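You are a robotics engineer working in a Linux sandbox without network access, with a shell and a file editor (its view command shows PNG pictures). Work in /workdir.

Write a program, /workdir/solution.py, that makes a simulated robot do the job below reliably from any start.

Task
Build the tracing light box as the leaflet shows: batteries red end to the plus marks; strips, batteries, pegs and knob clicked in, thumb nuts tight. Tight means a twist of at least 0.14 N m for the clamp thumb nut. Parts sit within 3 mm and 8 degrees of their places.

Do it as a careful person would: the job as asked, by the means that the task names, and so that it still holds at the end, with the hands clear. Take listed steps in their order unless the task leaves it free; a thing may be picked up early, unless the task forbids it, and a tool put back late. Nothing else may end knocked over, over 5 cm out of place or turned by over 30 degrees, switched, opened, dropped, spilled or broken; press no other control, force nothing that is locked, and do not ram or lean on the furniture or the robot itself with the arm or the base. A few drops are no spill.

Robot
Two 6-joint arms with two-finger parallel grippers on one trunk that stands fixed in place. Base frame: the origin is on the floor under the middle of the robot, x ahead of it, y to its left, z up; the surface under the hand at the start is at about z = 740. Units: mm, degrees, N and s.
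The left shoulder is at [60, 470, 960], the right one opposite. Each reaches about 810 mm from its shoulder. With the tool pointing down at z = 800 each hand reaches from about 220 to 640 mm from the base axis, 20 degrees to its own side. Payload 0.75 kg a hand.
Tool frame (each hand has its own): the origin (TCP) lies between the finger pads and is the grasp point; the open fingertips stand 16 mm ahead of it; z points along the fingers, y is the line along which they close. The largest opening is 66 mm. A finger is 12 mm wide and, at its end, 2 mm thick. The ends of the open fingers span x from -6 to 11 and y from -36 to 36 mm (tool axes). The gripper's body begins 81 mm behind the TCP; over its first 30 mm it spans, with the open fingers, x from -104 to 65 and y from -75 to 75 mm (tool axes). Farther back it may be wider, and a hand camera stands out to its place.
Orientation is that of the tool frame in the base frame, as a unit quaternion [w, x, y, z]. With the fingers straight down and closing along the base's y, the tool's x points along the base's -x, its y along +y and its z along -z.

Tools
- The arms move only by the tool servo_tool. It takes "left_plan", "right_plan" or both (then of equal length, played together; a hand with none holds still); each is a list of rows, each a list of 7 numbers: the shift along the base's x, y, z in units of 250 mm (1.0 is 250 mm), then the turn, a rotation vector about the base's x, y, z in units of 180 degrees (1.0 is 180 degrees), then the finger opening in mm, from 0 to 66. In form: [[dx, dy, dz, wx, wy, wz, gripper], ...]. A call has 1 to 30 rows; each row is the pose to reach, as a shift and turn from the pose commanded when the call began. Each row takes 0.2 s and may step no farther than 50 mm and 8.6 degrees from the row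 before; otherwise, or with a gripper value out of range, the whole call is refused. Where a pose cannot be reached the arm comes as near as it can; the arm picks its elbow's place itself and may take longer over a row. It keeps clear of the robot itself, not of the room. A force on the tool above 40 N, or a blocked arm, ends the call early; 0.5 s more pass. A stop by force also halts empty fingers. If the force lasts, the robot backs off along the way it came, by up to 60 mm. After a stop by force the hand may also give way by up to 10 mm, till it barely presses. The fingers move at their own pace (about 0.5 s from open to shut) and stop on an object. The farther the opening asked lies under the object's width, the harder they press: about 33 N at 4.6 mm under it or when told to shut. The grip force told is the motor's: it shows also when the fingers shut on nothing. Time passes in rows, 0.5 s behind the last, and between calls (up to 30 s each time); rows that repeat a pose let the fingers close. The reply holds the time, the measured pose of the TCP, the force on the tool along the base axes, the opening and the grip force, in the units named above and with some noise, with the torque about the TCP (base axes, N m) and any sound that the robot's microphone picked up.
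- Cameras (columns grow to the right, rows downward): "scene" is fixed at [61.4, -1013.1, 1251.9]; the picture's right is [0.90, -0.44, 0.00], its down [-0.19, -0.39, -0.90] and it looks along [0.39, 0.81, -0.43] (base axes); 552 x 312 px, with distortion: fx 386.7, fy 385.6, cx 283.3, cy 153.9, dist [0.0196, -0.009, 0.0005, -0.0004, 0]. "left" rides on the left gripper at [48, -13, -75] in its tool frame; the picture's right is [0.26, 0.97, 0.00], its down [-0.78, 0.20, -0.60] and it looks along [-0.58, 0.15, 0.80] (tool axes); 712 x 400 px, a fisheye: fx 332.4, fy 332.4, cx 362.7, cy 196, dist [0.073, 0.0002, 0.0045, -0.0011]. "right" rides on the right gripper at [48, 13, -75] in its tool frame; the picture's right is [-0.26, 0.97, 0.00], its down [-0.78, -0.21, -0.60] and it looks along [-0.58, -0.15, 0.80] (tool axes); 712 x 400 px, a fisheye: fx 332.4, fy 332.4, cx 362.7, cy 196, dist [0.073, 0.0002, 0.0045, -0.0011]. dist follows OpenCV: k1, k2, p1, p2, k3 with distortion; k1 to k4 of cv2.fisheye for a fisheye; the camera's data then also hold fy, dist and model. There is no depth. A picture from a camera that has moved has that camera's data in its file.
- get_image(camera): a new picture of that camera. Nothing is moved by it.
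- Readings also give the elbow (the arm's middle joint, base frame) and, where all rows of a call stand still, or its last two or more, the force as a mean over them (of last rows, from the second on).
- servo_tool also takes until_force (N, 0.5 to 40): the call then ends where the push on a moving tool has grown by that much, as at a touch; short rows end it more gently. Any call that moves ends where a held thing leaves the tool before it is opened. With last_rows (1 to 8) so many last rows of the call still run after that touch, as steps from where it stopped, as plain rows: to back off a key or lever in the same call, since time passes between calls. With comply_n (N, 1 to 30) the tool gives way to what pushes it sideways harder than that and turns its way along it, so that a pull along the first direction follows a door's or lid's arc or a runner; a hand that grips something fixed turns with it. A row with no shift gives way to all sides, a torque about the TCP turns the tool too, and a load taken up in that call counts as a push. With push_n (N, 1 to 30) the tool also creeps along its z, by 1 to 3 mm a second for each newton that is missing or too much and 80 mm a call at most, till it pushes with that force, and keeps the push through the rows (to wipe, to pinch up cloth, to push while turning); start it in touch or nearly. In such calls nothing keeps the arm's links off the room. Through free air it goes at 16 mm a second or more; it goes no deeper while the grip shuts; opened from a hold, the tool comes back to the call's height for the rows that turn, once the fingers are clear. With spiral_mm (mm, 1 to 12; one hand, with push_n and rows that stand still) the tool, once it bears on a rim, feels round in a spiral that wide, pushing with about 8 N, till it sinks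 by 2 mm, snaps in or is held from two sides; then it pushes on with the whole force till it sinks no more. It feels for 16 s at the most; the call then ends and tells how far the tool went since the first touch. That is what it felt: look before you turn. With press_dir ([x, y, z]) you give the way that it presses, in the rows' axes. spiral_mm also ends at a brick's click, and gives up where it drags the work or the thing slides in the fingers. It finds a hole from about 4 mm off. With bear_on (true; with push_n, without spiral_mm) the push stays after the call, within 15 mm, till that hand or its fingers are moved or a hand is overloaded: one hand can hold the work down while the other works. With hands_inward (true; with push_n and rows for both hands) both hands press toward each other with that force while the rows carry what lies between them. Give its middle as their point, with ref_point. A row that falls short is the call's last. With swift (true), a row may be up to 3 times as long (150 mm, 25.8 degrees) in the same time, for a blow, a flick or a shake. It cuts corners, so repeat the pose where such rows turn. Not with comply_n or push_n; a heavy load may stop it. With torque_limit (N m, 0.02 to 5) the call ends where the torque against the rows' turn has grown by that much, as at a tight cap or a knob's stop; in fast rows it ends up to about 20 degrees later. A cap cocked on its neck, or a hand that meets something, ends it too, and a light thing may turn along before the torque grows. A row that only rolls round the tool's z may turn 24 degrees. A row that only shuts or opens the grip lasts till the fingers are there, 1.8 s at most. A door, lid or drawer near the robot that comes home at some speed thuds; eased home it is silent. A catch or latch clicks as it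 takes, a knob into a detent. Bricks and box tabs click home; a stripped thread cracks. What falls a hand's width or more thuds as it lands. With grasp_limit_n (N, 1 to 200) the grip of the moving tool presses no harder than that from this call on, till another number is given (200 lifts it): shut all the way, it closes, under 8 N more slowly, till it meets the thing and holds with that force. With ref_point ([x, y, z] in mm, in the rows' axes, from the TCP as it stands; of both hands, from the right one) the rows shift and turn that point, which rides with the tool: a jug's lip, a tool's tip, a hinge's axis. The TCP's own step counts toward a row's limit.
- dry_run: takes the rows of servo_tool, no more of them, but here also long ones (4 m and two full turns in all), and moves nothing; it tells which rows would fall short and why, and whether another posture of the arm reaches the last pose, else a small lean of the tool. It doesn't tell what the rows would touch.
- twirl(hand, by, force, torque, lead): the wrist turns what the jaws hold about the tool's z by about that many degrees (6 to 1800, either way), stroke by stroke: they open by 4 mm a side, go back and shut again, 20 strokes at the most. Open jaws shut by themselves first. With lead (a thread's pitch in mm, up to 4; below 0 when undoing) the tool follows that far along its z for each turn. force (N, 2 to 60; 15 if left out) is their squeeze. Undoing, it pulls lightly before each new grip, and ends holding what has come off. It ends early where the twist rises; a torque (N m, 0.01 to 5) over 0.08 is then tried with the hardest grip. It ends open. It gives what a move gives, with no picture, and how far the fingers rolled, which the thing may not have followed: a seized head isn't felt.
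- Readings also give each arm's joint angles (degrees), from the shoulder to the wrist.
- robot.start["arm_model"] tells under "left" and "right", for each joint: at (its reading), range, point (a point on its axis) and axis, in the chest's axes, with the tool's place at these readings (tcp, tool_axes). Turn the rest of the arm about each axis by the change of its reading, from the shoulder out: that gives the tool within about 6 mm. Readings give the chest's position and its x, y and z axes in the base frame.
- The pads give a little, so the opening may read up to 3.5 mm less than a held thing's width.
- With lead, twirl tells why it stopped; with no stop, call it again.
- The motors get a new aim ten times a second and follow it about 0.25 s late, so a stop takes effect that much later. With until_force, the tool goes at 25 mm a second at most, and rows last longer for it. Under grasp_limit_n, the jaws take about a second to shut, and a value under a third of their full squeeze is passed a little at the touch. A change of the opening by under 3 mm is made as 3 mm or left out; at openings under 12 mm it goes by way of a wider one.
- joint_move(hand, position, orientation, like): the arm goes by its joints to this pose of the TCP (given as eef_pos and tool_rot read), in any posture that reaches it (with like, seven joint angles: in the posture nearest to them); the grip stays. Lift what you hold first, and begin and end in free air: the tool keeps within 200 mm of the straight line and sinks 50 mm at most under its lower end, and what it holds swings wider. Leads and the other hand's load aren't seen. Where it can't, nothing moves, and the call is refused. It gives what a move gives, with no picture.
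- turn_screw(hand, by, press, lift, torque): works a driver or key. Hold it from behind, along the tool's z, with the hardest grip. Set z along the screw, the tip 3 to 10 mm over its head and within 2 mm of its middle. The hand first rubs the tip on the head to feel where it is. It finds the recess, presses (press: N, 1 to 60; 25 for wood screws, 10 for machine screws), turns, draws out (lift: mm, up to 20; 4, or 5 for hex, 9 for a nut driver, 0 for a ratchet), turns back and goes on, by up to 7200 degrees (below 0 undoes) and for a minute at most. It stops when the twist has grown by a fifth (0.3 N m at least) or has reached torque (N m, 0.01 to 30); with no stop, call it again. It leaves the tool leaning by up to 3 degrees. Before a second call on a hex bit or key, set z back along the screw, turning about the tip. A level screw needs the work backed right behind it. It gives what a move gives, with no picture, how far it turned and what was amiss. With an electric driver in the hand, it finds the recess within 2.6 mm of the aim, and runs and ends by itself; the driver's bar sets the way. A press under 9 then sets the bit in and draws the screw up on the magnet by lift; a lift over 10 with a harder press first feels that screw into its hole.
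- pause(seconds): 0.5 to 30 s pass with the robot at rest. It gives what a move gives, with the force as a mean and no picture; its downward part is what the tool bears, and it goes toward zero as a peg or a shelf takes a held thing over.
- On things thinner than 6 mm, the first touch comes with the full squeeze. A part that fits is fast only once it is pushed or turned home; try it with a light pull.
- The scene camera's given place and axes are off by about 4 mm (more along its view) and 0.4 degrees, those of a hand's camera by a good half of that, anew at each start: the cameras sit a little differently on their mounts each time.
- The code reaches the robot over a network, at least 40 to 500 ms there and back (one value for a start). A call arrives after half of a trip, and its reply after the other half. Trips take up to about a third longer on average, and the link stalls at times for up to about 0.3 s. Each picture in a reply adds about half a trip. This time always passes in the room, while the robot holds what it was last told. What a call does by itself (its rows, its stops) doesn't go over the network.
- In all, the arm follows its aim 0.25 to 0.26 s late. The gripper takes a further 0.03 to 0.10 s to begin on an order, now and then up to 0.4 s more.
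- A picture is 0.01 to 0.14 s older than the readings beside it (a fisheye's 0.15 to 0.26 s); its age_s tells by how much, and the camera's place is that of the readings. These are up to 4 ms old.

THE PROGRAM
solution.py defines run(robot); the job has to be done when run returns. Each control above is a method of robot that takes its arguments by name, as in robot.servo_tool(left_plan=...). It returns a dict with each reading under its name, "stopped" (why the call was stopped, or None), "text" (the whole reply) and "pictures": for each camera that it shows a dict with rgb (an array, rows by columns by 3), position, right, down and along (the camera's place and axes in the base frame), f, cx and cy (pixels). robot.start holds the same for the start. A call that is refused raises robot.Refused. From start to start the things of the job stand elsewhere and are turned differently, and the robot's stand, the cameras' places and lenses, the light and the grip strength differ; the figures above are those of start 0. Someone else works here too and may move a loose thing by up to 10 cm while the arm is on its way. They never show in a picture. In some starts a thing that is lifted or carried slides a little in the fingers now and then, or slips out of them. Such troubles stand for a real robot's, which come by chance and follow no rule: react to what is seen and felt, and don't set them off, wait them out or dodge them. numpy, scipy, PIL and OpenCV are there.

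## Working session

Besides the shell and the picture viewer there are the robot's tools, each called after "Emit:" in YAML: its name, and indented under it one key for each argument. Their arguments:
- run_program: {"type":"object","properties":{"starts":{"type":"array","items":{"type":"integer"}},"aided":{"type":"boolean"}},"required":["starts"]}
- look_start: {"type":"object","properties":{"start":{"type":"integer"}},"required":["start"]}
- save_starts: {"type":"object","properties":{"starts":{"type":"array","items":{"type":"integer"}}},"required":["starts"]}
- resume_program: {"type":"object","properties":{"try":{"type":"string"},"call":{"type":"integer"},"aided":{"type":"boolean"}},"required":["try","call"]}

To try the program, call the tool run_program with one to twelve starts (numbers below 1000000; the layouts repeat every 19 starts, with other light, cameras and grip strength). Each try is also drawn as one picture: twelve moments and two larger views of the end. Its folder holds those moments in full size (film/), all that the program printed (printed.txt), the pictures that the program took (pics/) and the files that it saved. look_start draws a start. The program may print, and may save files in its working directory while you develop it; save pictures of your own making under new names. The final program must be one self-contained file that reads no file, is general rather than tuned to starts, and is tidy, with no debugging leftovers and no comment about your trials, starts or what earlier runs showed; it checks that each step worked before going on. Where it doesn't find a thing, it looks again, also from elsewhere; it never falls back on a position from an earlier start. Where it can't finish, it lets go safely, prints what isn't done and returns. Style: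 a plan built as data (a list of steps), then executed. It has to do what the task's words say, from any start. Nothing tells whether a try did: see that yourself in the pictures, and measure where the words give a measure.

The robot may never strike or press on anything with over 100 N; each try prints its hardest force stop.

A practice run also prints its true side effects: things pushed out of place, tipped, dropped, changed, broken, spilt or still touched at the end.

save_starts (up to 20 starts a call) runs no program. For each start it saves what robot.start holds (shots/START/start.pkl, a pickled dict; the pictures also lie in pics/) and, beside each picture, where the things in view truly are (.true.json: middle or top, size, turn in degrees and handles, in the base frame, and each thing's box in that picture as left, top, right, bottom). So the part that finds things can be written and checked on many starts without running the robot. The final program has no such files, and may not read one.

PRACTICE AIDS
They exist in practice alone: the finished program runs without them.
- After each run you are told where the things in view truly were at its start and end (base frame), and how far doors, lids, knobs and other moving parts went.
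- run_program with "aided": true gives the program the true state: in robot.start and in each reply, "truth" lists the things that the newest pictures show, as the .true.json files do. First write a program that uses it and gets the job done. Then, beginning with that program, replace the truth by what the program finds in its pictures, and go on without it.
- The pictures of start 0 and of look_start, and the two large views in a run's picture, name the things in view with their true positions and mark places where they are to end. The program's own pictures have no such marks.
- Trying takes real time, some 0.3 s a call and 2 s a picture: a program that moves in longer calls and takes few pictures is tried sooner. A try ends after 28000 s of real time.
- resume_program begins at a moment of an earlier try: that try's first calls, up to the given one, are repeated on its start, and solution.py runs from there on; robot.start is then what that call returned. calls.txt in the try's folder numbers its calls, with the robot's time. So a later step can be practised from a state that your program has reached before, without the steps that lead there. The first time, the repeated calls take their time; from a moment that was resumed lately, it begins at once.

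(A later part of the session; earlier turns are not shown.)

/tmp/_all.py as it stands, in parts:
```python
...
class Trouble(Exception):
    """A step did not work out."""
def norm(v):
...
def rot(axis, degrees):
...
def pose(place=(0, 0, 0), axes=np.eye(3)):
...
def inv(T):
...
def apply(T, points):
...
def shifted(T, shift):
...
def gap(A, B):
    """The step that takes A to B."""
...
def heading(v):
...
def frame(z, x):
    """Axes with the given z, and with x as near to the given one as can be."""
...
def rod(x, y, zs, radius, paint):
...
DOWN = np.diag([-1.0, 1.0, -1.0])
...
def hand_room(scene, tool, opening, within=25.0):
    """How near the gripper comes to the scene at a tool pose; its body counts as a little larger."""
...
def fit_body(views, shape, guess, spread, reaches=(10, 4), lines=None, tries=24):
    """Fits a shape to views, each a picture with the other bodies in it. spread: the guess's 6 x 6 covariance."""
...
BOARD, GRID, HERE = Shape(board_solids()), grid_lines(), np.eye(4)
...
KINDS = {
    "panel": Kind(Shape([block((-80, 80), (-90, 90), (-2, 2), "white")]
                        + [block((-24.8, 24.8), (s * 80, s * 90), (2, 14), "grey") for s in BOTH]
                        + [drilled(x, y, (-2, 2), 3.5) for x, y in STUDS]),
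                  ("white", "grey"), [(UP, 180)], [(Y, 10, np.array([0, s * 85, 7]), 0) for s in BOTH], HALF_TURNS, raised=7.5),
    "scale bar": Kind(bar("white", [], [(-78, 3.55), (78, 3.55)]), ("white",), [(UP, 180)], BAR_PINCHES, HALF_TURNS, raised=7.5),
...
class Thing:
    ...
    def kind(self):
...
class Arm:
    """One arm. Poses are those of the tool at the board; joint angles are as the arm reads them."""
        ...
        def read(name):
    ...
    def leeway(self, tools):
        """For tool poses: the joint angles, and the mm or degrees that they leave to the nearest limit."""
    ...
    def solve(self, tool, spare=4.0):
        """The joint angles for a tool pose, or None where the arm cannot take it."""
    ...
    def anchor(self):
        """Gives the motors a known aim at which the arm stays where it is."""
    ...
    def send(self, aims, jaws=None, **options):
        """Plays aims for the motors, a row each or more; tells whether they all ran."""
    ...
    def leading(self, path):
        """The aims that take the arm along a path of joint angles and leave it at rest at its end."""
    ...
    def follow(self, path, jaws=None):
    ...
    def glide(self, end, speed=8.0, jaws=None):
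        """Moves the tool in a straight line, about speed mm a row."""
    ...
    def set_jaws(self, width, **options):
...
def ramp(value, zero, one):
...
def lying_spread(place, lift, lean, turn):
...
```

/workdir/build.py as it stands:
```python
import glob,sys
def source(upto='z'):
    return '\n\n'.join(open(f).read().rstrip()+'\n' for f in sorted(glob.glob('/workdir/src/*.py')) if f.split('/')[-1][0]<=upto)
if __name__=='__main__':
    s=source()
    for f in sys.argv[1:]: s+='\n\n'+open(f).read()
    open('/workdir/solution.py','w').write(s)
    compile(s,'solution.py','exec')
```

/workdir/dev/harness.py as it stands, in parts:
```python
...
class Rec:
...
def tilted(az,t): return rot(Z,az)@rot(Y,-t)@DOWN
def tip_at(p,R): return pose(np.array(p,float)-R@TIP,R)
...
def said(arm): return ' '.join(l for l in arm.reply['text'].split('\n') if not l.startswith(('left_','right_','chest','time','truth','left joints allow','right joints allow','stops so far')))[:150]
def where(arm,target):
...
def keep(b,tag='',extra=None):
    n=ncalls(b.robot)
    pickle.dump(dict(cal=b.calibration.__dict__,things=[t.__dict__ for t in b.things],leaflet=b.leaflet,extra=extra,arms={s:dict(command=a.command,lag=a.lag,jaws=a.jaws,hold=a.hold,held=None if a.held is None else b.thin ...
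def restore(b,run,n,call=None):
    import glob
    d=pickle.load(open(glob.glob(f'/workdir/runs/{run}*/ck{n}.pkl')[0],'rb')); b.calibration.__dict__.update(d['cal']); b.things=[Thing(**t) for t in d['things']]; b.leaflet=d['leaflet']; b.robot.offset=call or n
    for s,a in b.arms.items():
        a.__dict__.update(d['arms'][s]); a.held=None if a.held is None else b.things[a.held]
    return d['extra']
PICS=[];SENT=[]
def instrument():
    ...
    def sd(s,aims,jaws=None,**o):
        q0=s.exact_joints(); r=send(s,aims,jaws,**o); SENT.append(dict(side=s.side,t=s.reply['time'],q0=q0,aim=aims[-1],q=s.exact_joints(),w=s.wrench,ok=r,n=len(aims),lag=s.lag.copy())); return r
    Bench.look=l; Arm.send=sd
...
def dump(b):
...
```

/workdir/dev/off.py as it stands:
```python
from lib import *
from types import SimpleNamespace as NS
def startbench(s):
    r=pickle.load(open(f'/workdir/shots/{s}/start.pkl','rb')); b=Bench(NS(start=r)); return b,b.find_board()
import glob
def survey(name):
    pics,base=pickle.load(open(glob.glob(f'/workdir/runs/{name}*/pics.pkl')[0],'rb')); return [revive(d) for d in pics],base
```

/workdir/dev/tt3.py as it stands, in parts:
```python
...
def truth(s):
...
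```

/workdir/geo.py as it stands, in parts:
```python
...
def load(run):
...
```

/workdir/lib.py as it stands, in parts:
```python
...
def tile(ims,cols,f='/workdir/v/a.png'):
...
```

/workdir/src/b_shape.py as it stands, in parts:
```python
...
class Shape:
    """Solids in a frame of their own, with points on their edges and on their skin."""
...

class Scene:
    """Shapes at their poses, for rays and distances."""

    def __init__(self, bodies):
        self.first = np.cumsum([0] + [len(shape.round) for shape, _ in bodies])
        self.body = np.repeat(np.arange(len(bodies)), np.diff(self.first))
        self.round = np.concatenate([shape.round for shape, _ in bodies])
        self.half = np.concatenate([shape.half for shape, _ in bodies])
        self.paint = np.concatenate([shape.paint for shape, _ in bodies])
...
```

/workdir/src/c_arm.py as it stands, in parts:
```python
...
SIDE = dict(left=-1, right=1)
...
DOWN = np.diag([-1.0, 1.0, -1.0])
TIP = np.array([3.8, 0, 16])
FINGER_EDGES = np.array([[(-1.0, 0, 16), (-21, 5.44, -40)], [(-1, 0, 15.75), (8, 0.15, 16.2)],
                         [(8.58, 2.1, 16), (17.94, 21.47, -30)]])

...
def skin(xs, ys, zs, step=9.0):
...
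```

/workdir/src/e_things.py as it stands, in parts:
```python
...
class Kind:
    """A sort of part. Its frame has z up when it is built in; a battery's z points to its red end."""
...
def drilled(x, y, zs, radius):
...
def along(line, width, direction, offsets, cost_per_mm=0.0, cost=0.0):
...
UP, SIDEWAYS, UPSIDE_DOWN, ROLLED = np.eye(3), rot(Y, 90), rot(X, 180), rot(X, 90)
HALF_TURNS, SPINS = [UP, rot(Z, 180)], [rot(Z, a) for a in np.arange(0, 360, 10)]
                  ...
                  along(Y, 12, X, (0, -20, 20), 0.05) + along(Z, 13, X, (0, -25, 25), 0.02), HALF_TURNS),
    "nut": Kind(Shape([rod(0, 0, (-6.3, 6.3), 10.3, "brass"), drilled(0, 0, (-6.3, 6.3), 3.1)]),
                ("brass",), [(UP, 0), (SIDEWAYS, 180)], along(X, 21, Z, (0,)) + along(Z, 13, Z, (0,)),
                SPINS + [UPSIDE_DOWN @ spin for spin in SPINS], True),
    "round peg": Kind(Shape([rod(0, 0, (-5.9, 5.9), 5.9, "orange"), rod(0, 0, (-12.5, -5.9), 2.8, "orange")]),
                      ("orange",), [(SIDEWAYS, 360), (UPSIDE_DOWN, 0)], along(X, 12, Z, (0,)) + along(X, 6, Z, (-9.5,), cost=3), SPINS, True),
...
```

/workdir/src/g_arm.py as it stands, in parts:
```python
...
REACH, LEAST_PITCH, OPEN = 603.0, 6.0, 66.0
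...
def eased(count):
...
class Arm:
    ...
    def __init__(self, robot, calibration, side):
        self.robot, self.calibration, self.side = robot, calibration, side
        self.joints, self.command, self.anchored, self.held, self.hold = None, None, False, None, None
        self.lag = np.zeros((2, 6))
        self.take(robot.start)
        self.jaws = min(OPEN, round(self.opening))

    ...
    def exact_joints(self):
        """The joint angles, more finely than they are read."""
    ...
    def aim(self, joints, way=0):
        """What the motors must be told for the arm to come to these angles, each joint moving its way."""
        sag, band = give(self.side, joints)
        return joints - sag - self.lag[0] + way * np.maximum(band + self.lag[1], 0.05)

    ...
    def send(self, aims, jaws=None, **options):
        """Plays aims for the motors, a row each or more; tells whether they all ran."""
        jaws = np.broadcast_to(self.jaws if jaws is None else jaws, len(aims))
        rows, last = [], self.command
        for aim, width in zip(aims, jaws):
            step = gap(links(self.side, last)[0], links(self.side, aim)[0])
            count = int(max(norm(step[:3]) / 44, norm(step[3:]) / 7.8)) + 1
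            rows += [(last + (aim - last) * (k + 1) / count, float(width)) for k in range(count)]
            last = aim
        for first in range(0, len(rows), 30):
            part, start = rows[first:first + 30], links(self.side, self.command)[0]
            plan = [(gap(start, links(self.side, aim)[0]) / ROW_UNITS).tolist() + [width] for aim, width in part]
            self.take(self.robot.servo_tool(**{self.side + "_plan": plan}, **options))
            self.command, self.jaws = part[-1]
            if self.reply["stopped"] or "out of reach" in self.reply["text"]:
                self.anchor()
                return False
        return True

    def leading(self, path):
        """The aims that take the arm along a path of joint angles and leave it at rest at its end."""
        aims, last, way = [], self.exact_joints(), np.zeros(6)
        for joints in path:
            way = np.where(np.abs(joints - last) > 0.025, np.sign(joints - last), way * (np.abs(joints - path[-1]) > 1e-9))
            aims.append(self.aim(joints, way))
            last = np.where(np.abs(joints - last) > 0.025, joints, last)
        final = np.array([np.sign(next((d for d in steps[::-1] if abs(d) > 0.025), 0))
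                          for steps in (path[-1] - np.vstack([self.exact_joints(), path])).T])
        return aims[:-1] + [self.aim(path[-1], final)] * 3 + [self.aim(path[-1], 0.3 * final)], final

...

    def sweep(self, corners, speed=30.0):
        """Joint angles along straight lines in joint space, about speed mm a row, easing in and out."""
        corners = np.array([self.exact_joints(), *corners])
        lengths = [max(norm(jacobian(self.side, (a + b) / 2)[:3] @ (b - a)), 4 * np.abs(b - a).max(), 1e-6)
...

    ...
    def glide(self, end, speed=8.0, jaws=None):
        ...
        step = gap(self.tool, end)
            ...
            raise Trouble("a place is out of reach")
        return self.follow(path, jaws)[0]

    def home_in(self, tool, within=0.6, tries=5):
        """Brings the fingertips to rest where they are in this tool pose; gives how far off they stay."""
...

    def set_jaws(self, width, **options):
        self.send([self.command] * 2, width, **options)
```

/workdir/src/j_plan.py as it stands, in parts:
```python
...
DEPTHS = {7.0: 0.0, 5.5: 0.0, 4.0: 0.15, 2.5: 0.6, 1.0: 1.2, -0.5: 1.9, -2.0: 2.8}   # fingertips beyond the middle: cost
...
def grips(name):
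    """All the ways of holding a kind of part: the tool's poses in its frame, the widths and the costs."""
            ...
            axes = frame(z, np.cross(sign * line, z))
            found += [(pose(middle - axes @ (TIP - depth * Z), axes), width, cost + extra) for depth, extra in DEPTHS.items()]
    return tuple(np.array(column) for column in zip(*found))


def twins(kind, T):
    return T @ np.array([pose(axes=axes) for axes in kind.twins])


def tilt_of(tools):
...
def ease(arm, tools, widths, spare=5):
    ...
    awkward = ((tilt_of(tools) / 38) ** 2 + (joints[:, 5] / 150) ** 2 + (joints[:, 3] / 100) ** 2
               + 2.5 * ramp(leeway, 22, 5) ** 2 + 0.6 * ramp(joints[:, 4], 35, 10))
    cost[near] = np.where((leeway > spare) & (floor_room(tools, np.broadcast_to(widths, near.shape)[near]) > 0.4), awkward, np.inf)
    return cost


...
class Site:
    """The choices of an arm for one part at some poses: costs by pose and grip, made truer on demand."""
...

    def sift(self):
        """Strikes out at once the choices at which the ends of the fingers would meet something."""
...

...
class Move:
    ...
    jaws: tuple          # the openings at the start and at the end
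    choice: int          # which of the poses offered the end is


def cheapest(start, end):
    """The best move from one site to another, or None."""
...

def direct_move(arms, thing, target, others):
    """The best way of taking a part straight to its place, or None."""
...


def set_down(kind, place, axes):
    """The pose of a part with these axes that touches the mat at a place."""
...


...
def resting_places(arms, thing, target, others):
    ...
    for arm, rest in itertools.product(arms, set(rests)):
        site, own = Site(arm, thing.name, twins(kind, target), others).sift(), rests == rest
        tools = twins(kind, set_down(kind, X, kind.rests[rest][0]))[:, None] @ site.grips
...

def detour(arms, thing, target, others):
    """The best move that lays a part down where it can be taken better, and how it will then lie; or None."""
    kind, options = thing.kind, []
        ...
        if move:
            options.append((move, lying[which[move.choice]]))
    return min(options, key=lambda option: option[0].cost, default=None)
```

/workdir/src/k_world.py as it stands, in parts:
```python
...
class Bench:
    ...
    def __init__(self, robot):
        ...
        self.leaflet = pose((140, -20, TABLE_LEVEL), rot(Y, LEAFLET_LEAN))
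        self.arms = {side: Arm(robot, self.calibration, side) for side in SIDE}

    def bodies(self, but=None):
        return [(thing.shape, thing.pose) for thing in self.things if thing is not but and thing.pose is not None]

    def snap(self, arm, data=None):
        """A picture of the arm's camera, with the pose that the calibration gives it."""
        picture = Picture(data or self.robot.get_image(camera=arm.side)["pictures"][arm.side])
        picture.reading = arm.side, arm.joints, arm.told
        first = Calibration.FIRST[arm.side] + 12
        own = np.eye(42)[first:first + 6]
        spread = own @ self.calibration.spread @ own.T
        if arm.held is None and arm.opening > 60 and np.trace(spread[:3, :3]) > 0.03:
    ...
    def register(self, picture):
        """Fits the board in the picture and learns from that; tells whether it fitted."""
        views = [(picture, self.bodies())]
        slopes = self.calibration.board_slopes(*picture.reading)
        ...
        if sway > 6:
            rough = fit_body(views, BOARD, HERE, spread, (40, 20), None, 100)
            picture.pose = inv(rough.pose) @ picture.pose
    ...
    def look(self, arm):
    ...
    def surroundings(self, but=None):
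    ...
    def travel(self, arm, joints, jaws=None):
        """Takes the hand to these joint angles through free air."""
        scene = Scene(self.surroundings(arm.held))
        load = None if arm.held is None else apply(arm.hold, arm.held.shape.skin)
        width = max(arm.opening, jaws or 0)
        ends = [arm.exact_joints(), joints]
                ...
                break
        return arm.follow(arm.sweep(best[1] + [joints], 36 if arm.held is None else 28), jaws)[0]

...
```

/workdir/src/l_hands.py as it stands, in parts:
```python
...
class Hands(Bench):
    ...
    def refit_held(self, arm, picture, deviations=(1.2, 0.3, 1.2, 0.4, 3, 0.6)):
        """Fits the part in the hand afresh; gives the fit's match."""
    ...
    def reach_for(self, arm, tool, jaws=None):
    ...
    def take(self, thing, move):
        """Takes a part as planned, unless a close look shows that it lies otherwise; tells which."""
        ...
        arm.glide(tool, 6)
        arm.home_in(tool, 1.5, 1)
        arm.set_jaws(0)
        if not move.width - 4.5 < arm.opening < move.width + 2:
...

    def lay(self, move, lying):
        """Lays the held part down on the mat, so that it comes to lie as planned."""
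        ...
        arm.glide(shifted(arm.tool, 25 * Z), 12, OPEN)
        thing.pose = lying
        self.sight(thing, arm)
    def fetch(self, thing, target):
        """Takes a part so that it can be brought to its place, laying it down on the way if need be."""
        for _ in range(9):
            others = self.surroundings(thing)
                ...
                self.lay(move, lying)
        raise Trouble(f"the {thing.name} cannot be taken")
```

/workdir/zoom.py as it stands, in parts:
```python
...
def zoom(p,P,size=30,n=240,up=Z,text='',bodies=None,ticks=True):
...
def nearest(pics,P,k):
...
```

View /workdir/v/a.png

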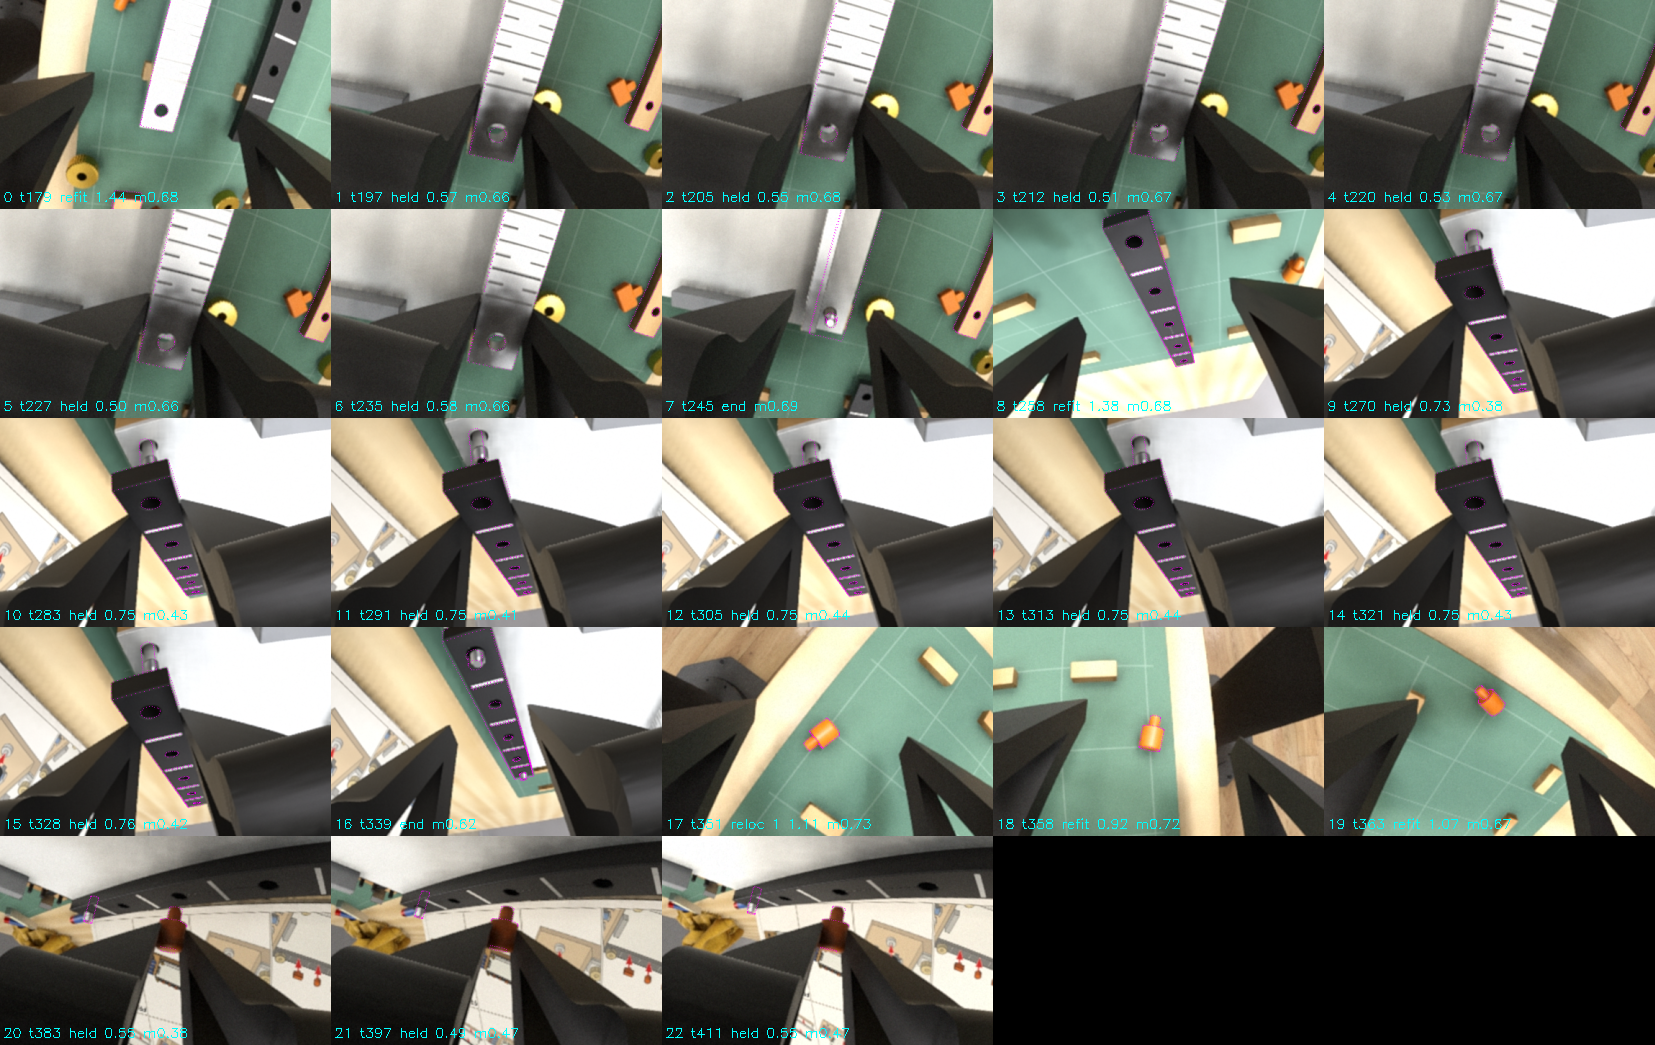

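```bash
cd /workdir && python - <<'E'
s=open('src/j_plan.py').read()
s=s.replace('''            found += [(pose(middle - axes @ (TIP - depth * Z), axes), width, cost + extra) for depth, extra in DEPTHS.items()]
    return tuple(np.array(column) for column in zip(*found))
''','''            found += [(pose(middle - axes @ (TIP - depth * Z), axes), width, cost + extra) for depth, extra in DEPTHS.items()]
    tools, widths, costs = (np.array(column) for column in zip(*found))
    cameras = tools @ pose(CAMERA_PLACE, frame(CAMERA_VIEW, Y))
    seen = (kind.shape.skin[::3] - cameras[:, None, :3, 3]) @ cameras[:, :3, :3]
    unseen = (np.abs(seen[..., 0]) > 1.6 * seen[..., 2]) | (np.abs(seen[..., 1]) > 0.68 * seen[..., 2])
    return tools, widths, costs + 3 * unseen.mean(1)
''')
s=s.replace('''               + 2.5 * ramp(leeway, 22, 5) ** 2 + 0.6 * ramp(joints[:, 4], 35, 10))
''','''               + 2.5 * ramp(leeway, 22, 5) ** 2 + 0.6 * ramp(joints[:, 4], 35, 10)
               + 1.5 * ramp(-tools[:, 2, :3] @ CAMERA_VIEW, 0.55, 0.1) ** 2)
''')
s=s.replace('''    def sift(self):''','''    def also(self, motion):
        """Strikes out the choices at which the arm could not go on with this motion of the part."""
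        m, g = np.nonzero(np.isfinite(self.cost))
        stuck = self.arm.leeway(motion @ self.poses[m] @ self.grips[g])[1] < 4
        self.cost[m[stuck], g[stuck]] = np.inf
        return self

    def sift(self):''')
s=s.replace('''    choice: int          # which of the poses offered the end is
''','''    choice: int          # which of the poses offered the end is
    lying: np.ndarray = None     # how the part will lie, if it is only laid down
    onward: float = 0.0          # and the cost of going on from there
''')
old=s[s.index("def direct_move"):s.index("def set_down")]
s=s.replace(old,'''def goal(arm, name, target, others):
    """The site of a part's place."""
    site = Site(arm, name, twins(KINDS[name], target), others).also(pose(25 * Z))
    if name == "nut":
        site.also(target @ pose(axes=rot(Z, -45)) @ inv(target))
    site.cost *= 1.4
    return site.sift()


def direct_move(arms, thing, target, others):
    """The best way of taking a part straight to its place, or None."""
    moves = [cheapest(Site(arm, thing.name, twins(thing.kind, thing.pose), others).sift(), goal(arm, thing.name, target, others))
             for arm in arms]
    return min(filter(None, moves), key=lambda move: move.cost, default=None)


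''')
s=s.replace("site, own = Site(arm, thing.name, twins(kind, target), others).sift(), rests == rest","site, own = goal(arm, thing.name, target, others), rests == rest")
s=s.replace('''"""The best move that lays a part down where it can be taken better, and how it will then lie; or None."""''','''"""The best move that lays a part down where it can be taken better, or None."""''')
s=s.replace('''            options.append((move, lying[which[move.choice]]))
    return min(options, key=lambda option: option[0].cost, default=None)
''','''            move.lying, move.onward = lying[which[move.choice]], onward[which[move.choice]]
            options.append(move)
    return min(options, key=lambda move: move.cost, default=None)


def next_move(arms, thing, target, others, choosy):
    """Straight to the place, or by a detour where that cannot be or (if choosy) is clearly the harder way."""
    direct = direct_move(arms, thing, target, others)
    if direct and (direct.cost < 5.5 or not choosy):
        return direct
    around = detour(arms, thing, target, others)
    if direct and around and direct.cost < 1.5 + around.onward + 0.3 * (around.cost - around.onward):
        return direct
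    return around or direct
''')
open('src/j_plan.py','w').write(s)

s=open('src/c_arm.py').read()
s=s.replace("TIP = np.array([3.8, 0, 16])\n","TIP = np.array([3.8, 0, 16])\nCAMERA_PLACE, CAMERA_VIEW = np.array([48, 0, -75.4]), np.array([-0.585, 0, 0.811])\n")
open('src/c_arm.py','w').write(s)

s=open('src/b_shape.py').read()
s=s.replace('''class Scene:''','''def joined(bodies):
    """One shape of several at their poses."""
    return Shape([(is_round, apply(T, middle), half, T[:3, :3] @ axes, paint)
                  for shape, T in bodies for is_round, middle, half, axes, paint in shape.solids])


class Scene:''')
open('src/b_shape.py','w').write(s)

s=open('src/k_world.py').read()
s=s.replace('''        self.arms = {side: Arm(robot, self.calibration, side) for side in SIDE}

    def bodies(self, but=None):
        return [(thing.shape, thing.pose) for thing in self.things if thing is not but and thing.pose is not None]
''','''        self.arms = {side: Arm(robot, self.calibration, side) for side in SIDE}
        self.landmark, self.in_landmark = BOARD, []

    def bodies(self, *but):
        held = {arm.held: arm.tool @ arm.hold for arm in self.arms.values() if arm.held}
        return [(thing.shape, held.get(thing, thing.pose)) for thing in self.things if thing not in but]

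    def renew_landmark(self):
        """The large parts that are built in count as part of the board."""
        self.in_landmark = [thing for thing in self.things if thing.built_in and thing.shape.size > 60]
        self.landmark = joined([(BOARD, HERE)] + [(thing.shape, thing.pose) for thing in self.in_landmark])
''')
s=s.replace("views = [(picture, self.bodies())]","views = [(picture, self.bodies(*self.in_landmark))]").replace("fit_body(views, BOARD,","fit_body(views, self.landmark,")
s=s.replace('''        """Takes the hand to these joint angles through free air."""
''','''        """Takes the hand to these joint angles through free air."""
        if not arm.anchored:
            arm.anchor()
''')
open('src/k_world.py','w').write(s)

s=open('src/l_hands.py').read()
old=s[s.index("        for _ in range(9):"):s.index('        raise Trouble(f"the {thing.name} cannot be taken")')]
s=s.replace(old,'''        laid = 0
        for _ in range(9):
            move = next_move(self.arms.values(), thing, target, self.surroundings(thing), laid < 2)
            if move is None:
                break
            if self.take(thing, move):
                if move.lying is None:
                    return move
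                self.lay(move)
                laid += 1
''').replace("def lay(self, move, lying):","def lay(self, move):").replace("thing.pose = lying","thing.pose = move.lying")
open('src/l_hands.py','w').write(s)
s=open('dev/harness.py').read()
s=s.replace("    return d['extra']","    b.renew_landmark()\n    for a in b.arms.values(): a.anchored=True\n    return d['extra']")
open('dev/harness.py','w').write(s)
E
cat > dev/e8.py <<'E'
def off(a,end):
    g=gap(end,a.tool@a.hold); return '(%4.1f %4.1f %4.1f)'%(g[0],g[1],g[2])
def spiral(a,F,w=4):
    a.take(a.robot.servo_tool(**{a.side+'_plan':[[0,0,0,0,0,0,0]]*3},push_n=F,spiral_mm=w,press_dir=[0,0,-1])); s=said(a); a.anchor(); return s
def wiggle(a,tool,r=3.0):
    u=np.arange(1,25); rad=r*np.minimum(np.minimum(u/6,1),(24-u)/10)
    a.follow(np.array([a.solve(shifted(tool,np.r_[x*np.cos(k*.9),x*np.sin(k*.9),0]),-3) for k,x in zip(u,rad)]))
def feel(b,m,entry,mode,du=(0,0,0)):
    a=m.arm
    b.reach_for(a,shifted(m.end,(entry+7)*Z)@inv(a.hold)); h0=a.hold; p=b.look(a); mt=b.refit_held(a,p); tool=shifted(m.end,np.array(du))@inv(a.hold)
    out=f'{mode} fit{mt:.2f} {p.match:.2f} d{norm(gap(h0,a.hold)[:3]):.1f} {norm(gap(h0,a.hold)[3:]):.1f} '
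    H=lambda:(a.tool@a.hold)[2,3]-m.end[2,3]
    a.glide(shifted(tool,(entry+2)*Z),6); a.glide(shifted(tool,(entry-3.5)*Z),3); out+=off(a,m.end)
    if mode=='s': t=a.reply['time']; s=spiral(a,4); out+=' spi'+off(a,m.end)+' %.0fs '%(a.reply['time']-t)+s
    else:
        for k in range(2): wiggle(a,shifted(tool,max(H()-4.5,-1.5)*Z)); out+='w'+off(a,m.end)
    print(out); return tool
def turned(T,c,deg): return pose(c)@pose(axes=rot(Z,deg))@pose(-c)@T
def run(robot):
    robot=Rec(robot); instrument(); b=Hands(robot); L,R=b.arms['left'],b.arms['right']; robot.quiet=True; restore(b,'015',168)
    sb=[t for t in b.things if t.name=='scale bar'][0]; sb.pose=pose((-56,-6,43)); sb.built_in=False; b.renew_landmark()
    try:
        target=pose((70,-78,47.9)); t=min((t for t in b.things if t.name=='nut'),key=lambda t:t.pose[1,3])
        m=b.fetch(t,target); a=m.arm; print(a.side,'tilt %.0f'%tilt_of(m.end@m.grip),m.grip[:3,3],'o',a.opening,a.reply['time']); keep(b,extra=(a.side,m.grip,m.end,m.jaws))
        for k,mode in enumerate('wwsw'):
            if k: a.glide(shifted(a.tool,8*Z),5)
            tool=feel(b,m,5.9,mode)
        keep(b,extra=(a.side,m.grip,m.end,m.jaws))
        c=target[:3,3]; h=(a.tool@a.hold)[2,3]-c[2]
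        ok=[d for d in range(-180,181,3) if a.solve(turned(tool,c,d),6) is not None]; lo=hi=0
        while lo-3 in ok: lo-=3
        while hi+3 in ok: hi+=3
        print('range',lo,hi); now=0
        for s in range(9):
            path=[a.solve(shifted(turned(tool,c,d),(h-2.5)*Z),0) for d in np.linspace(now,lo,int((now-lo)/7)+2)[1:]]
            aims,_=a.leading(np.array(path)); done=a.send(aims,torque_limit=0.2); h=(a.tool@a.hold)[2,3]-c[2]
            print(s,done,off(a,m.end),'lag5 %.2f'%(a.command[5]-a.joints[5]),a.wrench.round(2),'o',a.opening,a.reply['time'],said(a))
            a.set_jaws(32); now=hi
            a.follow(np.array([a.solve(shifted(turned(tool,c,d),(h+.5)*Z),0) for d in np.linspace(lo,hi,int((hi-lo)/7)+2)[1:]]))
            if s%2==0:
                a.held=None; t.pose=shifted(m.end,h*Z); p=b.look(a); v=[(p,[(b.landmark,HERE)])]; f=fit_body(v,t.shape,t.pose,lying_spread(.5,2,2,.1),(10,4)); p.held=('nut',f.pose); print('   seen',gap(m.end,f.pose),'%.2f'%f.match); a.held=t
            a.set_jaws(0)
        a.held=None; a.set_jaws(32); a.glide(shifted(a.tool,30*Z)); keep(b)
    finally: dump(b)
E
python build.py dev/harness.py dev/e8.py
```

```text
(no output)
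```

Emit:
resume_program:
  try: "015_start0"
  call: 168

```text
start 0: the program ran to its end; ended at 559 s after 76 calls; force stops 0; side effects: none; picture: runs/016_start0/film.png
truly, at the start (base frame, mm): diffuser panel middle [536.0, 243.0, 762.0], turned -112.0 degrees; peg bar middle [385.0, 165.0, 761.0], turned -90.0 degrees; scale bar middle [325.0, 165.0, 761.0], turned -90.0 degrees; battery middle [655.0, -322.0, 747.0], turned -88.0 degrees; battery middle [606.0, -543.0, 747.0], turned -150.0 degrees; battery middle [448.0, -410.0, 756.0], turned 8.0 degrees; battery middle [369.0, -367.0, 756.0], turned 151.0 degrees; led strip middle [530.0, -285.0, 755.0], turned -90.0 degrees; led strip middle [337.0, -272.0, 755.0], turned -70.0 degrees; led strip middle [511.0, -399.0, 755.0], turned 155.0 degrees; led strip middle [598.0, -438.0, 755.0], turned -135.0 degrees; led strip middle [376.0, -533.0, 746.0], turned 178.0 degrees; clamp thumb nut middle [286.0, 34.0, 755.0], turned 92.0 degrees; clamp thumb nut middle [545.0, 77.0, 755.0], turned -93.0 degrees; clamp thumb nut middle [399.0, 16.0, 755.0], turned -85.0 degrees; clamp thumb nut middle [398.0, -118.0, 755.0], turned 130.0 degrees
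truly, at the end (base frame, mm): diffuser panel middle [506.0, -60.0, 787.0], turned -90.0 degrees; peg bar middle [575.0, -60.0, 786.0], turned -90.0 degrees; scale bar middle [450.0, -65.0, 792.0], turned 91.0 degrees; battery middle [655.0, -322.0, 747.0], turned -88.0 degrees; battery middle [606.0, -543.0, 747.0], turned -150.0 degrees; battery middle [448.0, -410.0, 756.0], turned 8.0 degrees; battery middle [369.0, -367.0, 756.0], turned 150.0 degrees; led strip middle [511.0, -399.0, 755.0], turned 155.0 degrees; led strip middle [598.0, -438.0, 755.0], turned -135.0 degrees; led strip middle [376.0, -533.0, 746.0], turned 178.0 degrees; clamp thumb nut middle [286.0, 34.0, 755.0], turned 92.0 degrees; clamp thumb nut middle [545.0, 77.0, 755.0], turned -93.0 degrees; clamp thumb nut middle [399.0, 16.0, 755.0], turned -85.0 degrees; clamp thumb nut middle [575.0, -138.0, 800.0], turned 49.0 degrees; flat peg middle [345.0, -8.0, 753.0], turned 138.0 degrees; flat peg middle [294.0, -33.0, 753.0], turned -4.0 degrees
right tilt 15 [ 0.  -0.2 14. ] o 19.4 351.8
CK 174 
w fit0.34 0.68 d0.7 1.2 (-0.5 -0.1  3.7)w( 0.5  0.2  3.5)w( 0.6  0.4  3.5)
w fit0.36 0.64 d0.6 2.3 (-0.7  0.5  3.9)w( 0.0  0.9  3.7)w( 0.3  1.3  3.8)
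s fit0.37 0.61 d0.5 2.9 ( 0.2  0.4  2.9) spi(-0.3  0.9  2.1) 19s the right tool went since the first touch: [-1.3, 0.1, -0.8]
w fit0.47 0.64 d1.9 1.2 ( 0.4  0.4  1.4)w( 0.2 -0.2  2.4)w( 1.0  0.6  1.5)
CK 201 
range -48 57
0 True ( 0.3 -0.7  0.8) lag5 0.34 [13.4 10.6  4.8 -0.2  0.4  0. ] o 18.4 440.4 
   seen [-0.2  0.1  5.8  1.5 -0.7  0. ] 0.41
1 True ( 0.8 -0.3 -0.1) lag5 0.49 [11.6  7.3  3.5 -0.1  0.1  0. ] o 18.4 452.9 
2 True (-0.9  0.9  3.8) lag5 0.47 [ 7.4  6.3  7.4 -0.1  0.3 -0. ] o 18.4 466.1 
   seen [-0.4 -0.2  5.2  1.3  0.2 -0. ] 0.38
3 True (-0.7  0.5  4.4) lag5 0.31 [ 7.9  7.9  7.1 -0.2  0.3  0. ] o 19.8 479.1 
4 True (-2.3  0.8  3.0) lag5 0.19 [-17.6 -13.7  -0.1   0.1  -0.2   0.1] o 18.4 492.3 
   seen [-0.5 -0.4  4.4  1.3  0.1 -0. ] 0.42
5 True (-1.6  0.8  2.8) lag5 0.13 [-12.1  -8.9   3.1   0.1  -0.1  -0. ] o 18.4 506.7 
6 True (-1.9  1.2  3.4) lag5 0.13 [ 1.7  1.7  4.2 -0.1  0.2  0. ] o 18.4 519.4 
   seen [-0.9 -0.4  3.9  1.8  0.6  0. ] 0.42
7 True ( 0.8  0.2  7.3) lag5 0.21 [-14.7 -11.    2.9  -0.   -0.1   0. ] o 18.4 533.0 
8 True (-1.5  0.6  7.8) lag5 0.03 [ 4.6  3.3  5.4 -0.2  0.3 -0.1] o 18.4 547.4 
   seen [-0.2  0.2  4.6  2.2 -0.7  0. ] 0.30
CK 244
```

```bash
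cd /workdir && cat > /tmp/a.py <<'E'
from off import *
from zoom import *
ps,base=survey('016'); ims=[]
for i,p in enumerate(ps):
    n,T=p.held; ims.append(zoom(p,T[:3,3],44,300,text=f'{i}',bodies=[(KINDS[n].shape,T)]+([(KINDS['peg bar'].shape,pose((70,0,37.6)))] if i else [])))
tile(ims,5)
E
./py /tmp/a.py; sed -n 203,216p runs/016_start0/calls.txt
```

```text
203 441.5 s servo_tool
204 446.0 s servo_tool
205 446.2 s get_image
206 447.6 s servo_tool
207 452.9 s servo_tool
208 454.2 s servo_tool
209 458.7 s servo_tool
210 460.0 s servo_tool
211 466.1 s servo_tool
212 467.4 s servo_tool
213 472.1 s servo_tool
214 472.2 s get_image
215 473.7 s servo_tool
216 479.1 s servo_tool
```

View /workdir/v/a.png

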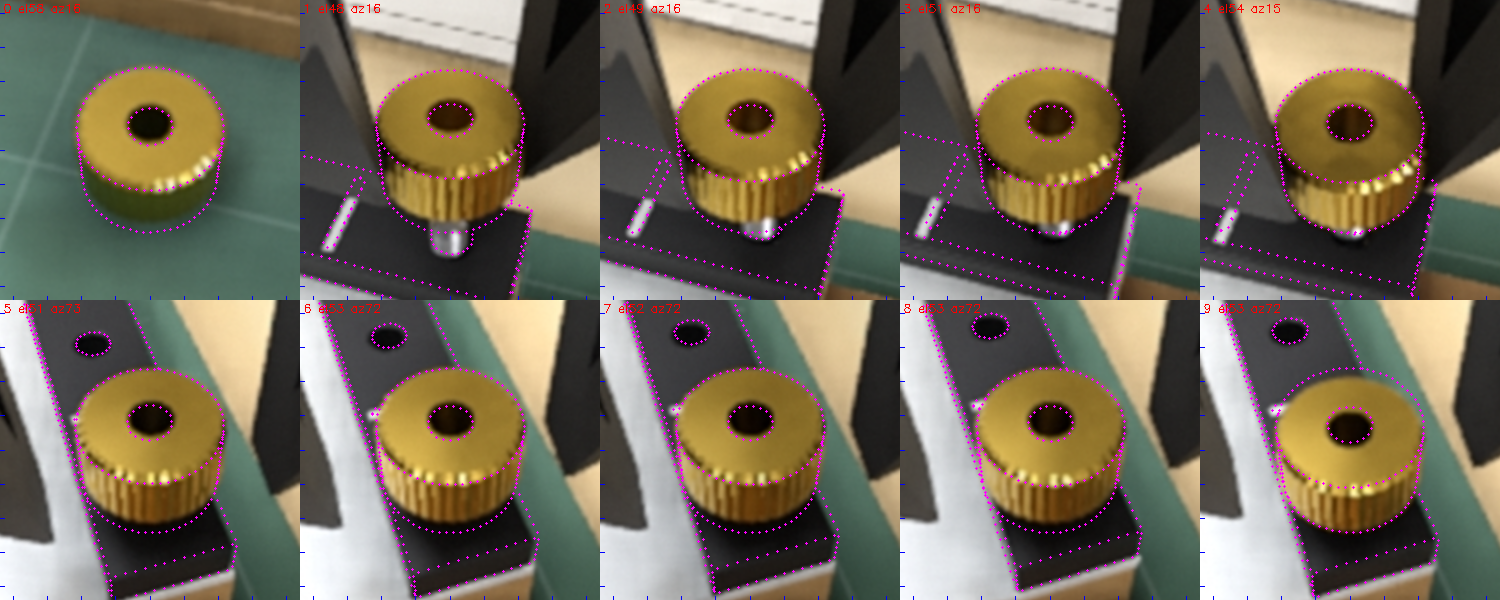

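```bash
cd /workdir && cat > /tmp/a.py <<'E'
from off import *
from zoom import *
from tt3 import truth
done=set()
for s in range(19):
    for k,t in truth(s).items():
        if (k[0],bool(t['tilt'])) not in done or 'nut' in k[0] and t['tilt']: done.add((k[0],bool(t['tilt']))); print(s,k,{a:t[a] for a in t if a not in('box','name','centre')})
ps,base=survey('009_start3'); th,_,_=pickle.load(open('/tmp/things3.pkl','rb')); ims=[]
for n,T in th:
    if n=='nut' and abs(T[2,2])<.5:
        for i in nearest(dict(enumerate(ps)),T[:3,3],3): ims.append(zoom(ps[i],T[:3,3],44,300,text=f'{i}',bodies=[(KINDS[n].shape,T)]))
ps,base=survey('016')
p=ps[1]; ims.append(zoom(p,p.held[1][:3,3],34,300))
tile(ims,5)
E
./py /tmp/a.py
```

```text
0 ('diffuser panel', 31.0, 303.0, 13.0) {'size': [180.0, 160.0, 16.0], 'yaw': -112.0, 'tilt': 7, 'foot_top_z': [740.0, 784.0]}
0 ('peg bar', -120.0, 225.0, 12.0) {'size': [180.0, 20.0, 8.0], 'yaw': -90.0, 'tilt': 0, 'foot_top_z': [757.0, 765.0]}
0 ('scale bar', -180.0, 225.0, 12.0) {'size': [180.0, 20.0, 8.0], 'yaw': -90.0, 'tilt': 0, 'foot_top_z': [757.0, 765.0]}
0 ('battery', 150.0, -262.0, -2.0) {'size': [50.0, 14.0, 14.0], 'yaw': -88.0, 'tilt': 23, 'foot_top_z': [738.0, 756.0]}
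0 ('battery', 101.0, -483.0, -2.0) {'size': [50.0, 14.0, 14.0], 'yaw': -150.0, 'tilt': 0, 'foot_top_z': [740.0, 754.0]}
0 ('led strip', 25.0, -225.0, 6.0) {'size': [12.0, 96.0, 13.0], 'yaw': -90.0, 'tilt': 0, 'foot_top_z': [749.0, 762.0]}
0 ('clamp thumb nut', -219.0, 94.0, 6.0) {'size': [21.0, 21.0, 13.0], 'yaw': 92.0, 'tilt': 0, 'foot_top_z': [749.0, 762.0]}
1 ('diffuser panel', 10.0, 225.0, 16.0) {'size': [180.0, 160.0, 16.0], 'yaw': -90.0, 'tilt': 0, 'foot_top_z': [757.0, 773.0]}
1 ('led strip', 125.0, -357.0, -3.0) {'size': [12.0, 96.0, 13.0], 'yaw': 93.0, 'tilt': 90, 'foot_top_z': [740.0, 752.0]}
3 ('clamp thumb nut', 118.0, 56.0, 1.0) {'size': [21.0, 21.0, 13.0], 'yaw': -81.0, 'tilt': 90, 'foot_top_z': [736.0, 763.0]}
5 ('clamp thumb nut', 114.0, -30.0, 0.0) {'size': [21.0, 21.0, 13.0], 'yaw': -142.0, 'tilt': 23, 'foot_top_z': [737.0, 761.0]}
17 ('clamp thumb nut', 119.0, -7.0, 1.0) {'size': [21.0, 21.0, 13.0], 'yaw': -99.0, 'tilt': 90, 'foot_top_z': [736.0, 763.0]}
```

View /workdir/v/a.png

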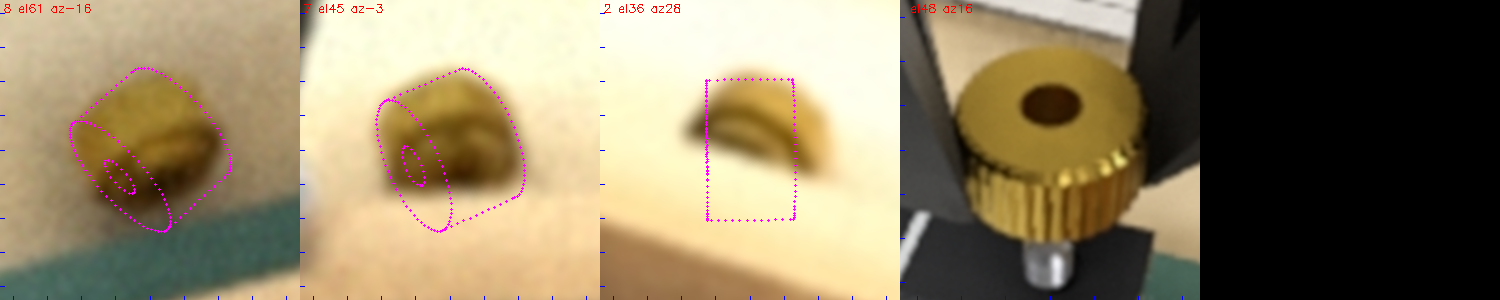

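```bash
cd /workdir && python - <<'E'
s=open('src/e_things.py').read()
old=s[s.index('    "nut": Kind('):s.index('    "round peg": Kind(')]
s=s.replace(old,'''    "nut": Kind(Shape([rod(0, 0, (-3.5, 6.4), 10.3, "brass"), rod(0, 0, (-6.4, -3.5), 7, "brass"), drilled(0, 0, (-6.4, 6.4), 3.1)]),
                ("brass",), [(UP, 0), (SIDEWAYS, 360), (UPSIDE_DOWN, 0)], along(X, 20.6, Z, (1.5,)) + along(Z, 13, Z, (0,)), SPINS, True),
''')
open('src/e_things.py','w').write(s)
s=open('src/g_arm.py').read()
s=s.replace('''            count = int(max(norm(step[:3]) / 44, norm(step[3:]) / 7.8)) + 1''','''            count = int(max(norm(step[:3]) / 44, norm(step[3:]) / 7.8) / (3 if options.get("swift") else 1)) + 1''')
old=s[s.index("    def leading(self"):s.index("    def sweep(self")]
s=s.replace(old,'''    def leading(self, path, start):
        """The aims that take the arm along a path of joint angles, and the way in which each joint arrives."""
        aims, last, way = [], start, np.zeros(6)
        for joints in path:
            moving = np.abs(joints - last) > 0.025
            way, last = np.where(moving, np.sign(joints - last), way), np.where(moving, joints, last)
            aims.append(self.aim(joints, way))
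        return aims, way

    def follow(self, path, jaws=None, **options):
        """Goes along a path of joint angles and comes to rest at its end; tells whether nothing stopped it."""
        aims, way = self.leading(path, self.exact_joints())
        return self.send(aims + [aims[-1]] * 2 + [self.aim(path[-1], 0.3 * way)], jaws, **options)

''')
s=s.replace("return self.follow(path, jaws)[0]","return self.follow(path, jaws)")
old=s[s.index("    def home_in(self"):s.index("    def set_jaws(self")]
s=s.replace(old,'''    def miss(self, tool):
        """From the fingertips to where they are in this tool pose."""
        return apply(tool, TIP) - apply(self.tool, TIP)

''')
s=s.replace("        self.lag = np.zeros((2, 6))\n","").replace("return joints - sag - self.lag[0] + way * np.maximum(band + self.lag[1], 0.05)","return joints - sag + way * band")
open('src/g_arm.py','w').write(s)
s=open('src/k_world.py').read()
s=s.replace("28), jaws)[0]","28), jaws)")
open('src/k_world.py','w').write(s)
s=open('src/l_hands.py').read()
s=s.replace("        arm.home_in(tool, 1.5, 1)\n","        if norm(arm.miss(tool)) > 2:\n            arm.glide(tool, 6)\n")
open('src/l_hands.py','w').write(s)
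s=open('dev/harness.py').read()
s=s.replace("lag=a.lag,","").replace(",lag=s.lag.copy()","")
open('dev/harness.py','w').write(s)
E
cat > src/m_nuts.py <<'E'
# ----------------------------------------------------------------------------------------------
# Turning the thumb nuts
# ----------------------------------------------------------------------------------------------

NUT_SEAT, PITCH, NUT_JAWS = 47.7, 1.0, 33.0


def nut_tool(centre, tilt, azimuth):
    """The tool pose that has the fingertips on the knurled rim of an upright nut."""
    axes = rot(Z, azimuth) @ rot(Y, -tilt) @ DOWN
    return pose(centre + (4.8 * np.sin(np.radians(abs(tilt))) - 2.5) * Z - axes @ TIP, axes)


def widest_stroke(arms, centre, others):
    """The arm, the tool's tilt and the first and last azimuth of the longest clockwise turn about a nut."""
    scene, best = Scene(others), (0, None)
    for arm, tilt in itertools.product(arms, np.arange(0, 51, 5)):
        azimuths = np.arange(-240, 241, 6)
        tools = np.array([nut_tool(centre, tilt, azimuth) for azimuth in azimuths])
        joints, leeway = arm.leeway(tools)
        fine = (leeway > 9) & (np.abs(np.diff(joints, axis=0, prepend=joints[:1])).max(1) < 20)
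        if fine.sum() * 6 - tilt > best[0]:
            fine[fine] = [hand_room(scene, tool, NUT_JAWS, 3) > 1 for tool in tools[fine]]
            for k in range(1, ndimage.label(fine)[1] + 1):
                run = azimuths[ndimage.label(fine)[0] == k]
                best = max(best, (min(np.ptp(run), 300) - tilt, (arm, tilt, run[-1], max(run[0], run[-1] - 300))), key=lambda b: b[0])
    return best[1]
E
cat > dev/e9.py <<'E'
def stroke(a,c,tilt,first,last,pace,back=True,**o):
    n=int((first-last)/pace)+2
    path=np.array([a.solve(nut_tool(c,tilt,first+(last-first)*u),-3) for u in np.r_[0,.5*eased(n)+.5*np.arange(1,n+1)/n]])
    there=a.leading(path[1:],path[0])[0]; home=a.leading(path[-2::-1],path[-1])[0]
    if not back: return a.send([a.command]+there+[there[-1]]*2,0,**o)
    return a.send([a.command]+there+[there[-1]]*2+home+[home[-1]],[0]*(len(there)+2)+[NUT_JAWS]*(len(home)+2),swift=True,**o)
def run(robot):
    robot=Rec(robot); instrument(); b=Hands(robot); L,R=b.arms['left'],b.arms['right']; robot.quiet=True; restore(b,'016',244)
    try:
        t=min((t for t in b.things if t.name=='nut'),key=lambda t:t.pose[1,3]); t.pose=pose((70,-78,51.))
        b.reach_for(R,tip_at((60,-95,62),tilted(70,48)),OPEN); p=b.look(R); p.held=('nut',t.pose)
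        a,tilt,first,last=widest_stroke(b.arms.values(),t.pose[:3,3],b.surroundings(t)); print(a.side,tilt,first,last)
        b.reach_for(a,shifted(nut_tool(t.pose[:3,3],tilt,first),20*Z),NUT_JAWS); b.look(a); a.glide(nut_tool(t.pose[:3,3],tilt,first))
        z=51.;stops=0
        for s in range(16):
            c=np.array([70,-78,z]); done=stroke(a,c,tilt,first,last,16,torque_limit=.2); z=max(z-(first-last)/360,NUT_SEAT)
            out=f'{s} {done} miss{a.miss(nut_tool(c,tilt,first))} o{a.opening} t{a.reply["time"]:.0f} {said(a)}'
            if not done:
                stops+=1; out+=f' az{heading(-a.tool[:3,0]):.0f} {a.wrench.round(2)}'; a.set_jaws(NUT_JAWS); now=heading(np.cross(a.tool[:3,1],Z))
                a.follow(np.array([a.solve(nut_tool(c,tilt,u),-3) for u in np.linspace(now,first,12)]))
            if s%2 or not done:
                p=b.look(a); f=fit_body([(p,[(b.landmark,HERE)])],t.shape,pose(c),lying_spread(.3,2,.5,.1),(14,6,3)); p.held=('nut',f.pose); out+=f' seen{f.pose[:3,3]} {f.match:.2f}'
            print(out)
            if stops==2: break
        for lim in (.1,.15,.2,.25,.3):
            done=stroke(a,c,tilt,first,first-50,3,False,torque_limit=lim); now=heading(np.cross(a.tool[:3,1],Z)); print(lim,done,'turned %.0f lag5 %.2f'%(first-now,a.command[5]-a.joints[5]),a.wrench.round(2),said(a))
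            a.set_jaws(NUT_JAWS); a.follow(np.array([a.solve(nut_tool(c,tilt,u),-3) for u in np.linspace(now,first,8)])); p=b.look(a); p.held=('nut',pose(c))
        a.glide(shifted(a.tool,30*Z)); t.pose=pose(c); t.built_in=True; keep(b)
    finally: dump(b)
E
python build.py dev/harness.py dev/e9.py
```

```text
(no output)
```

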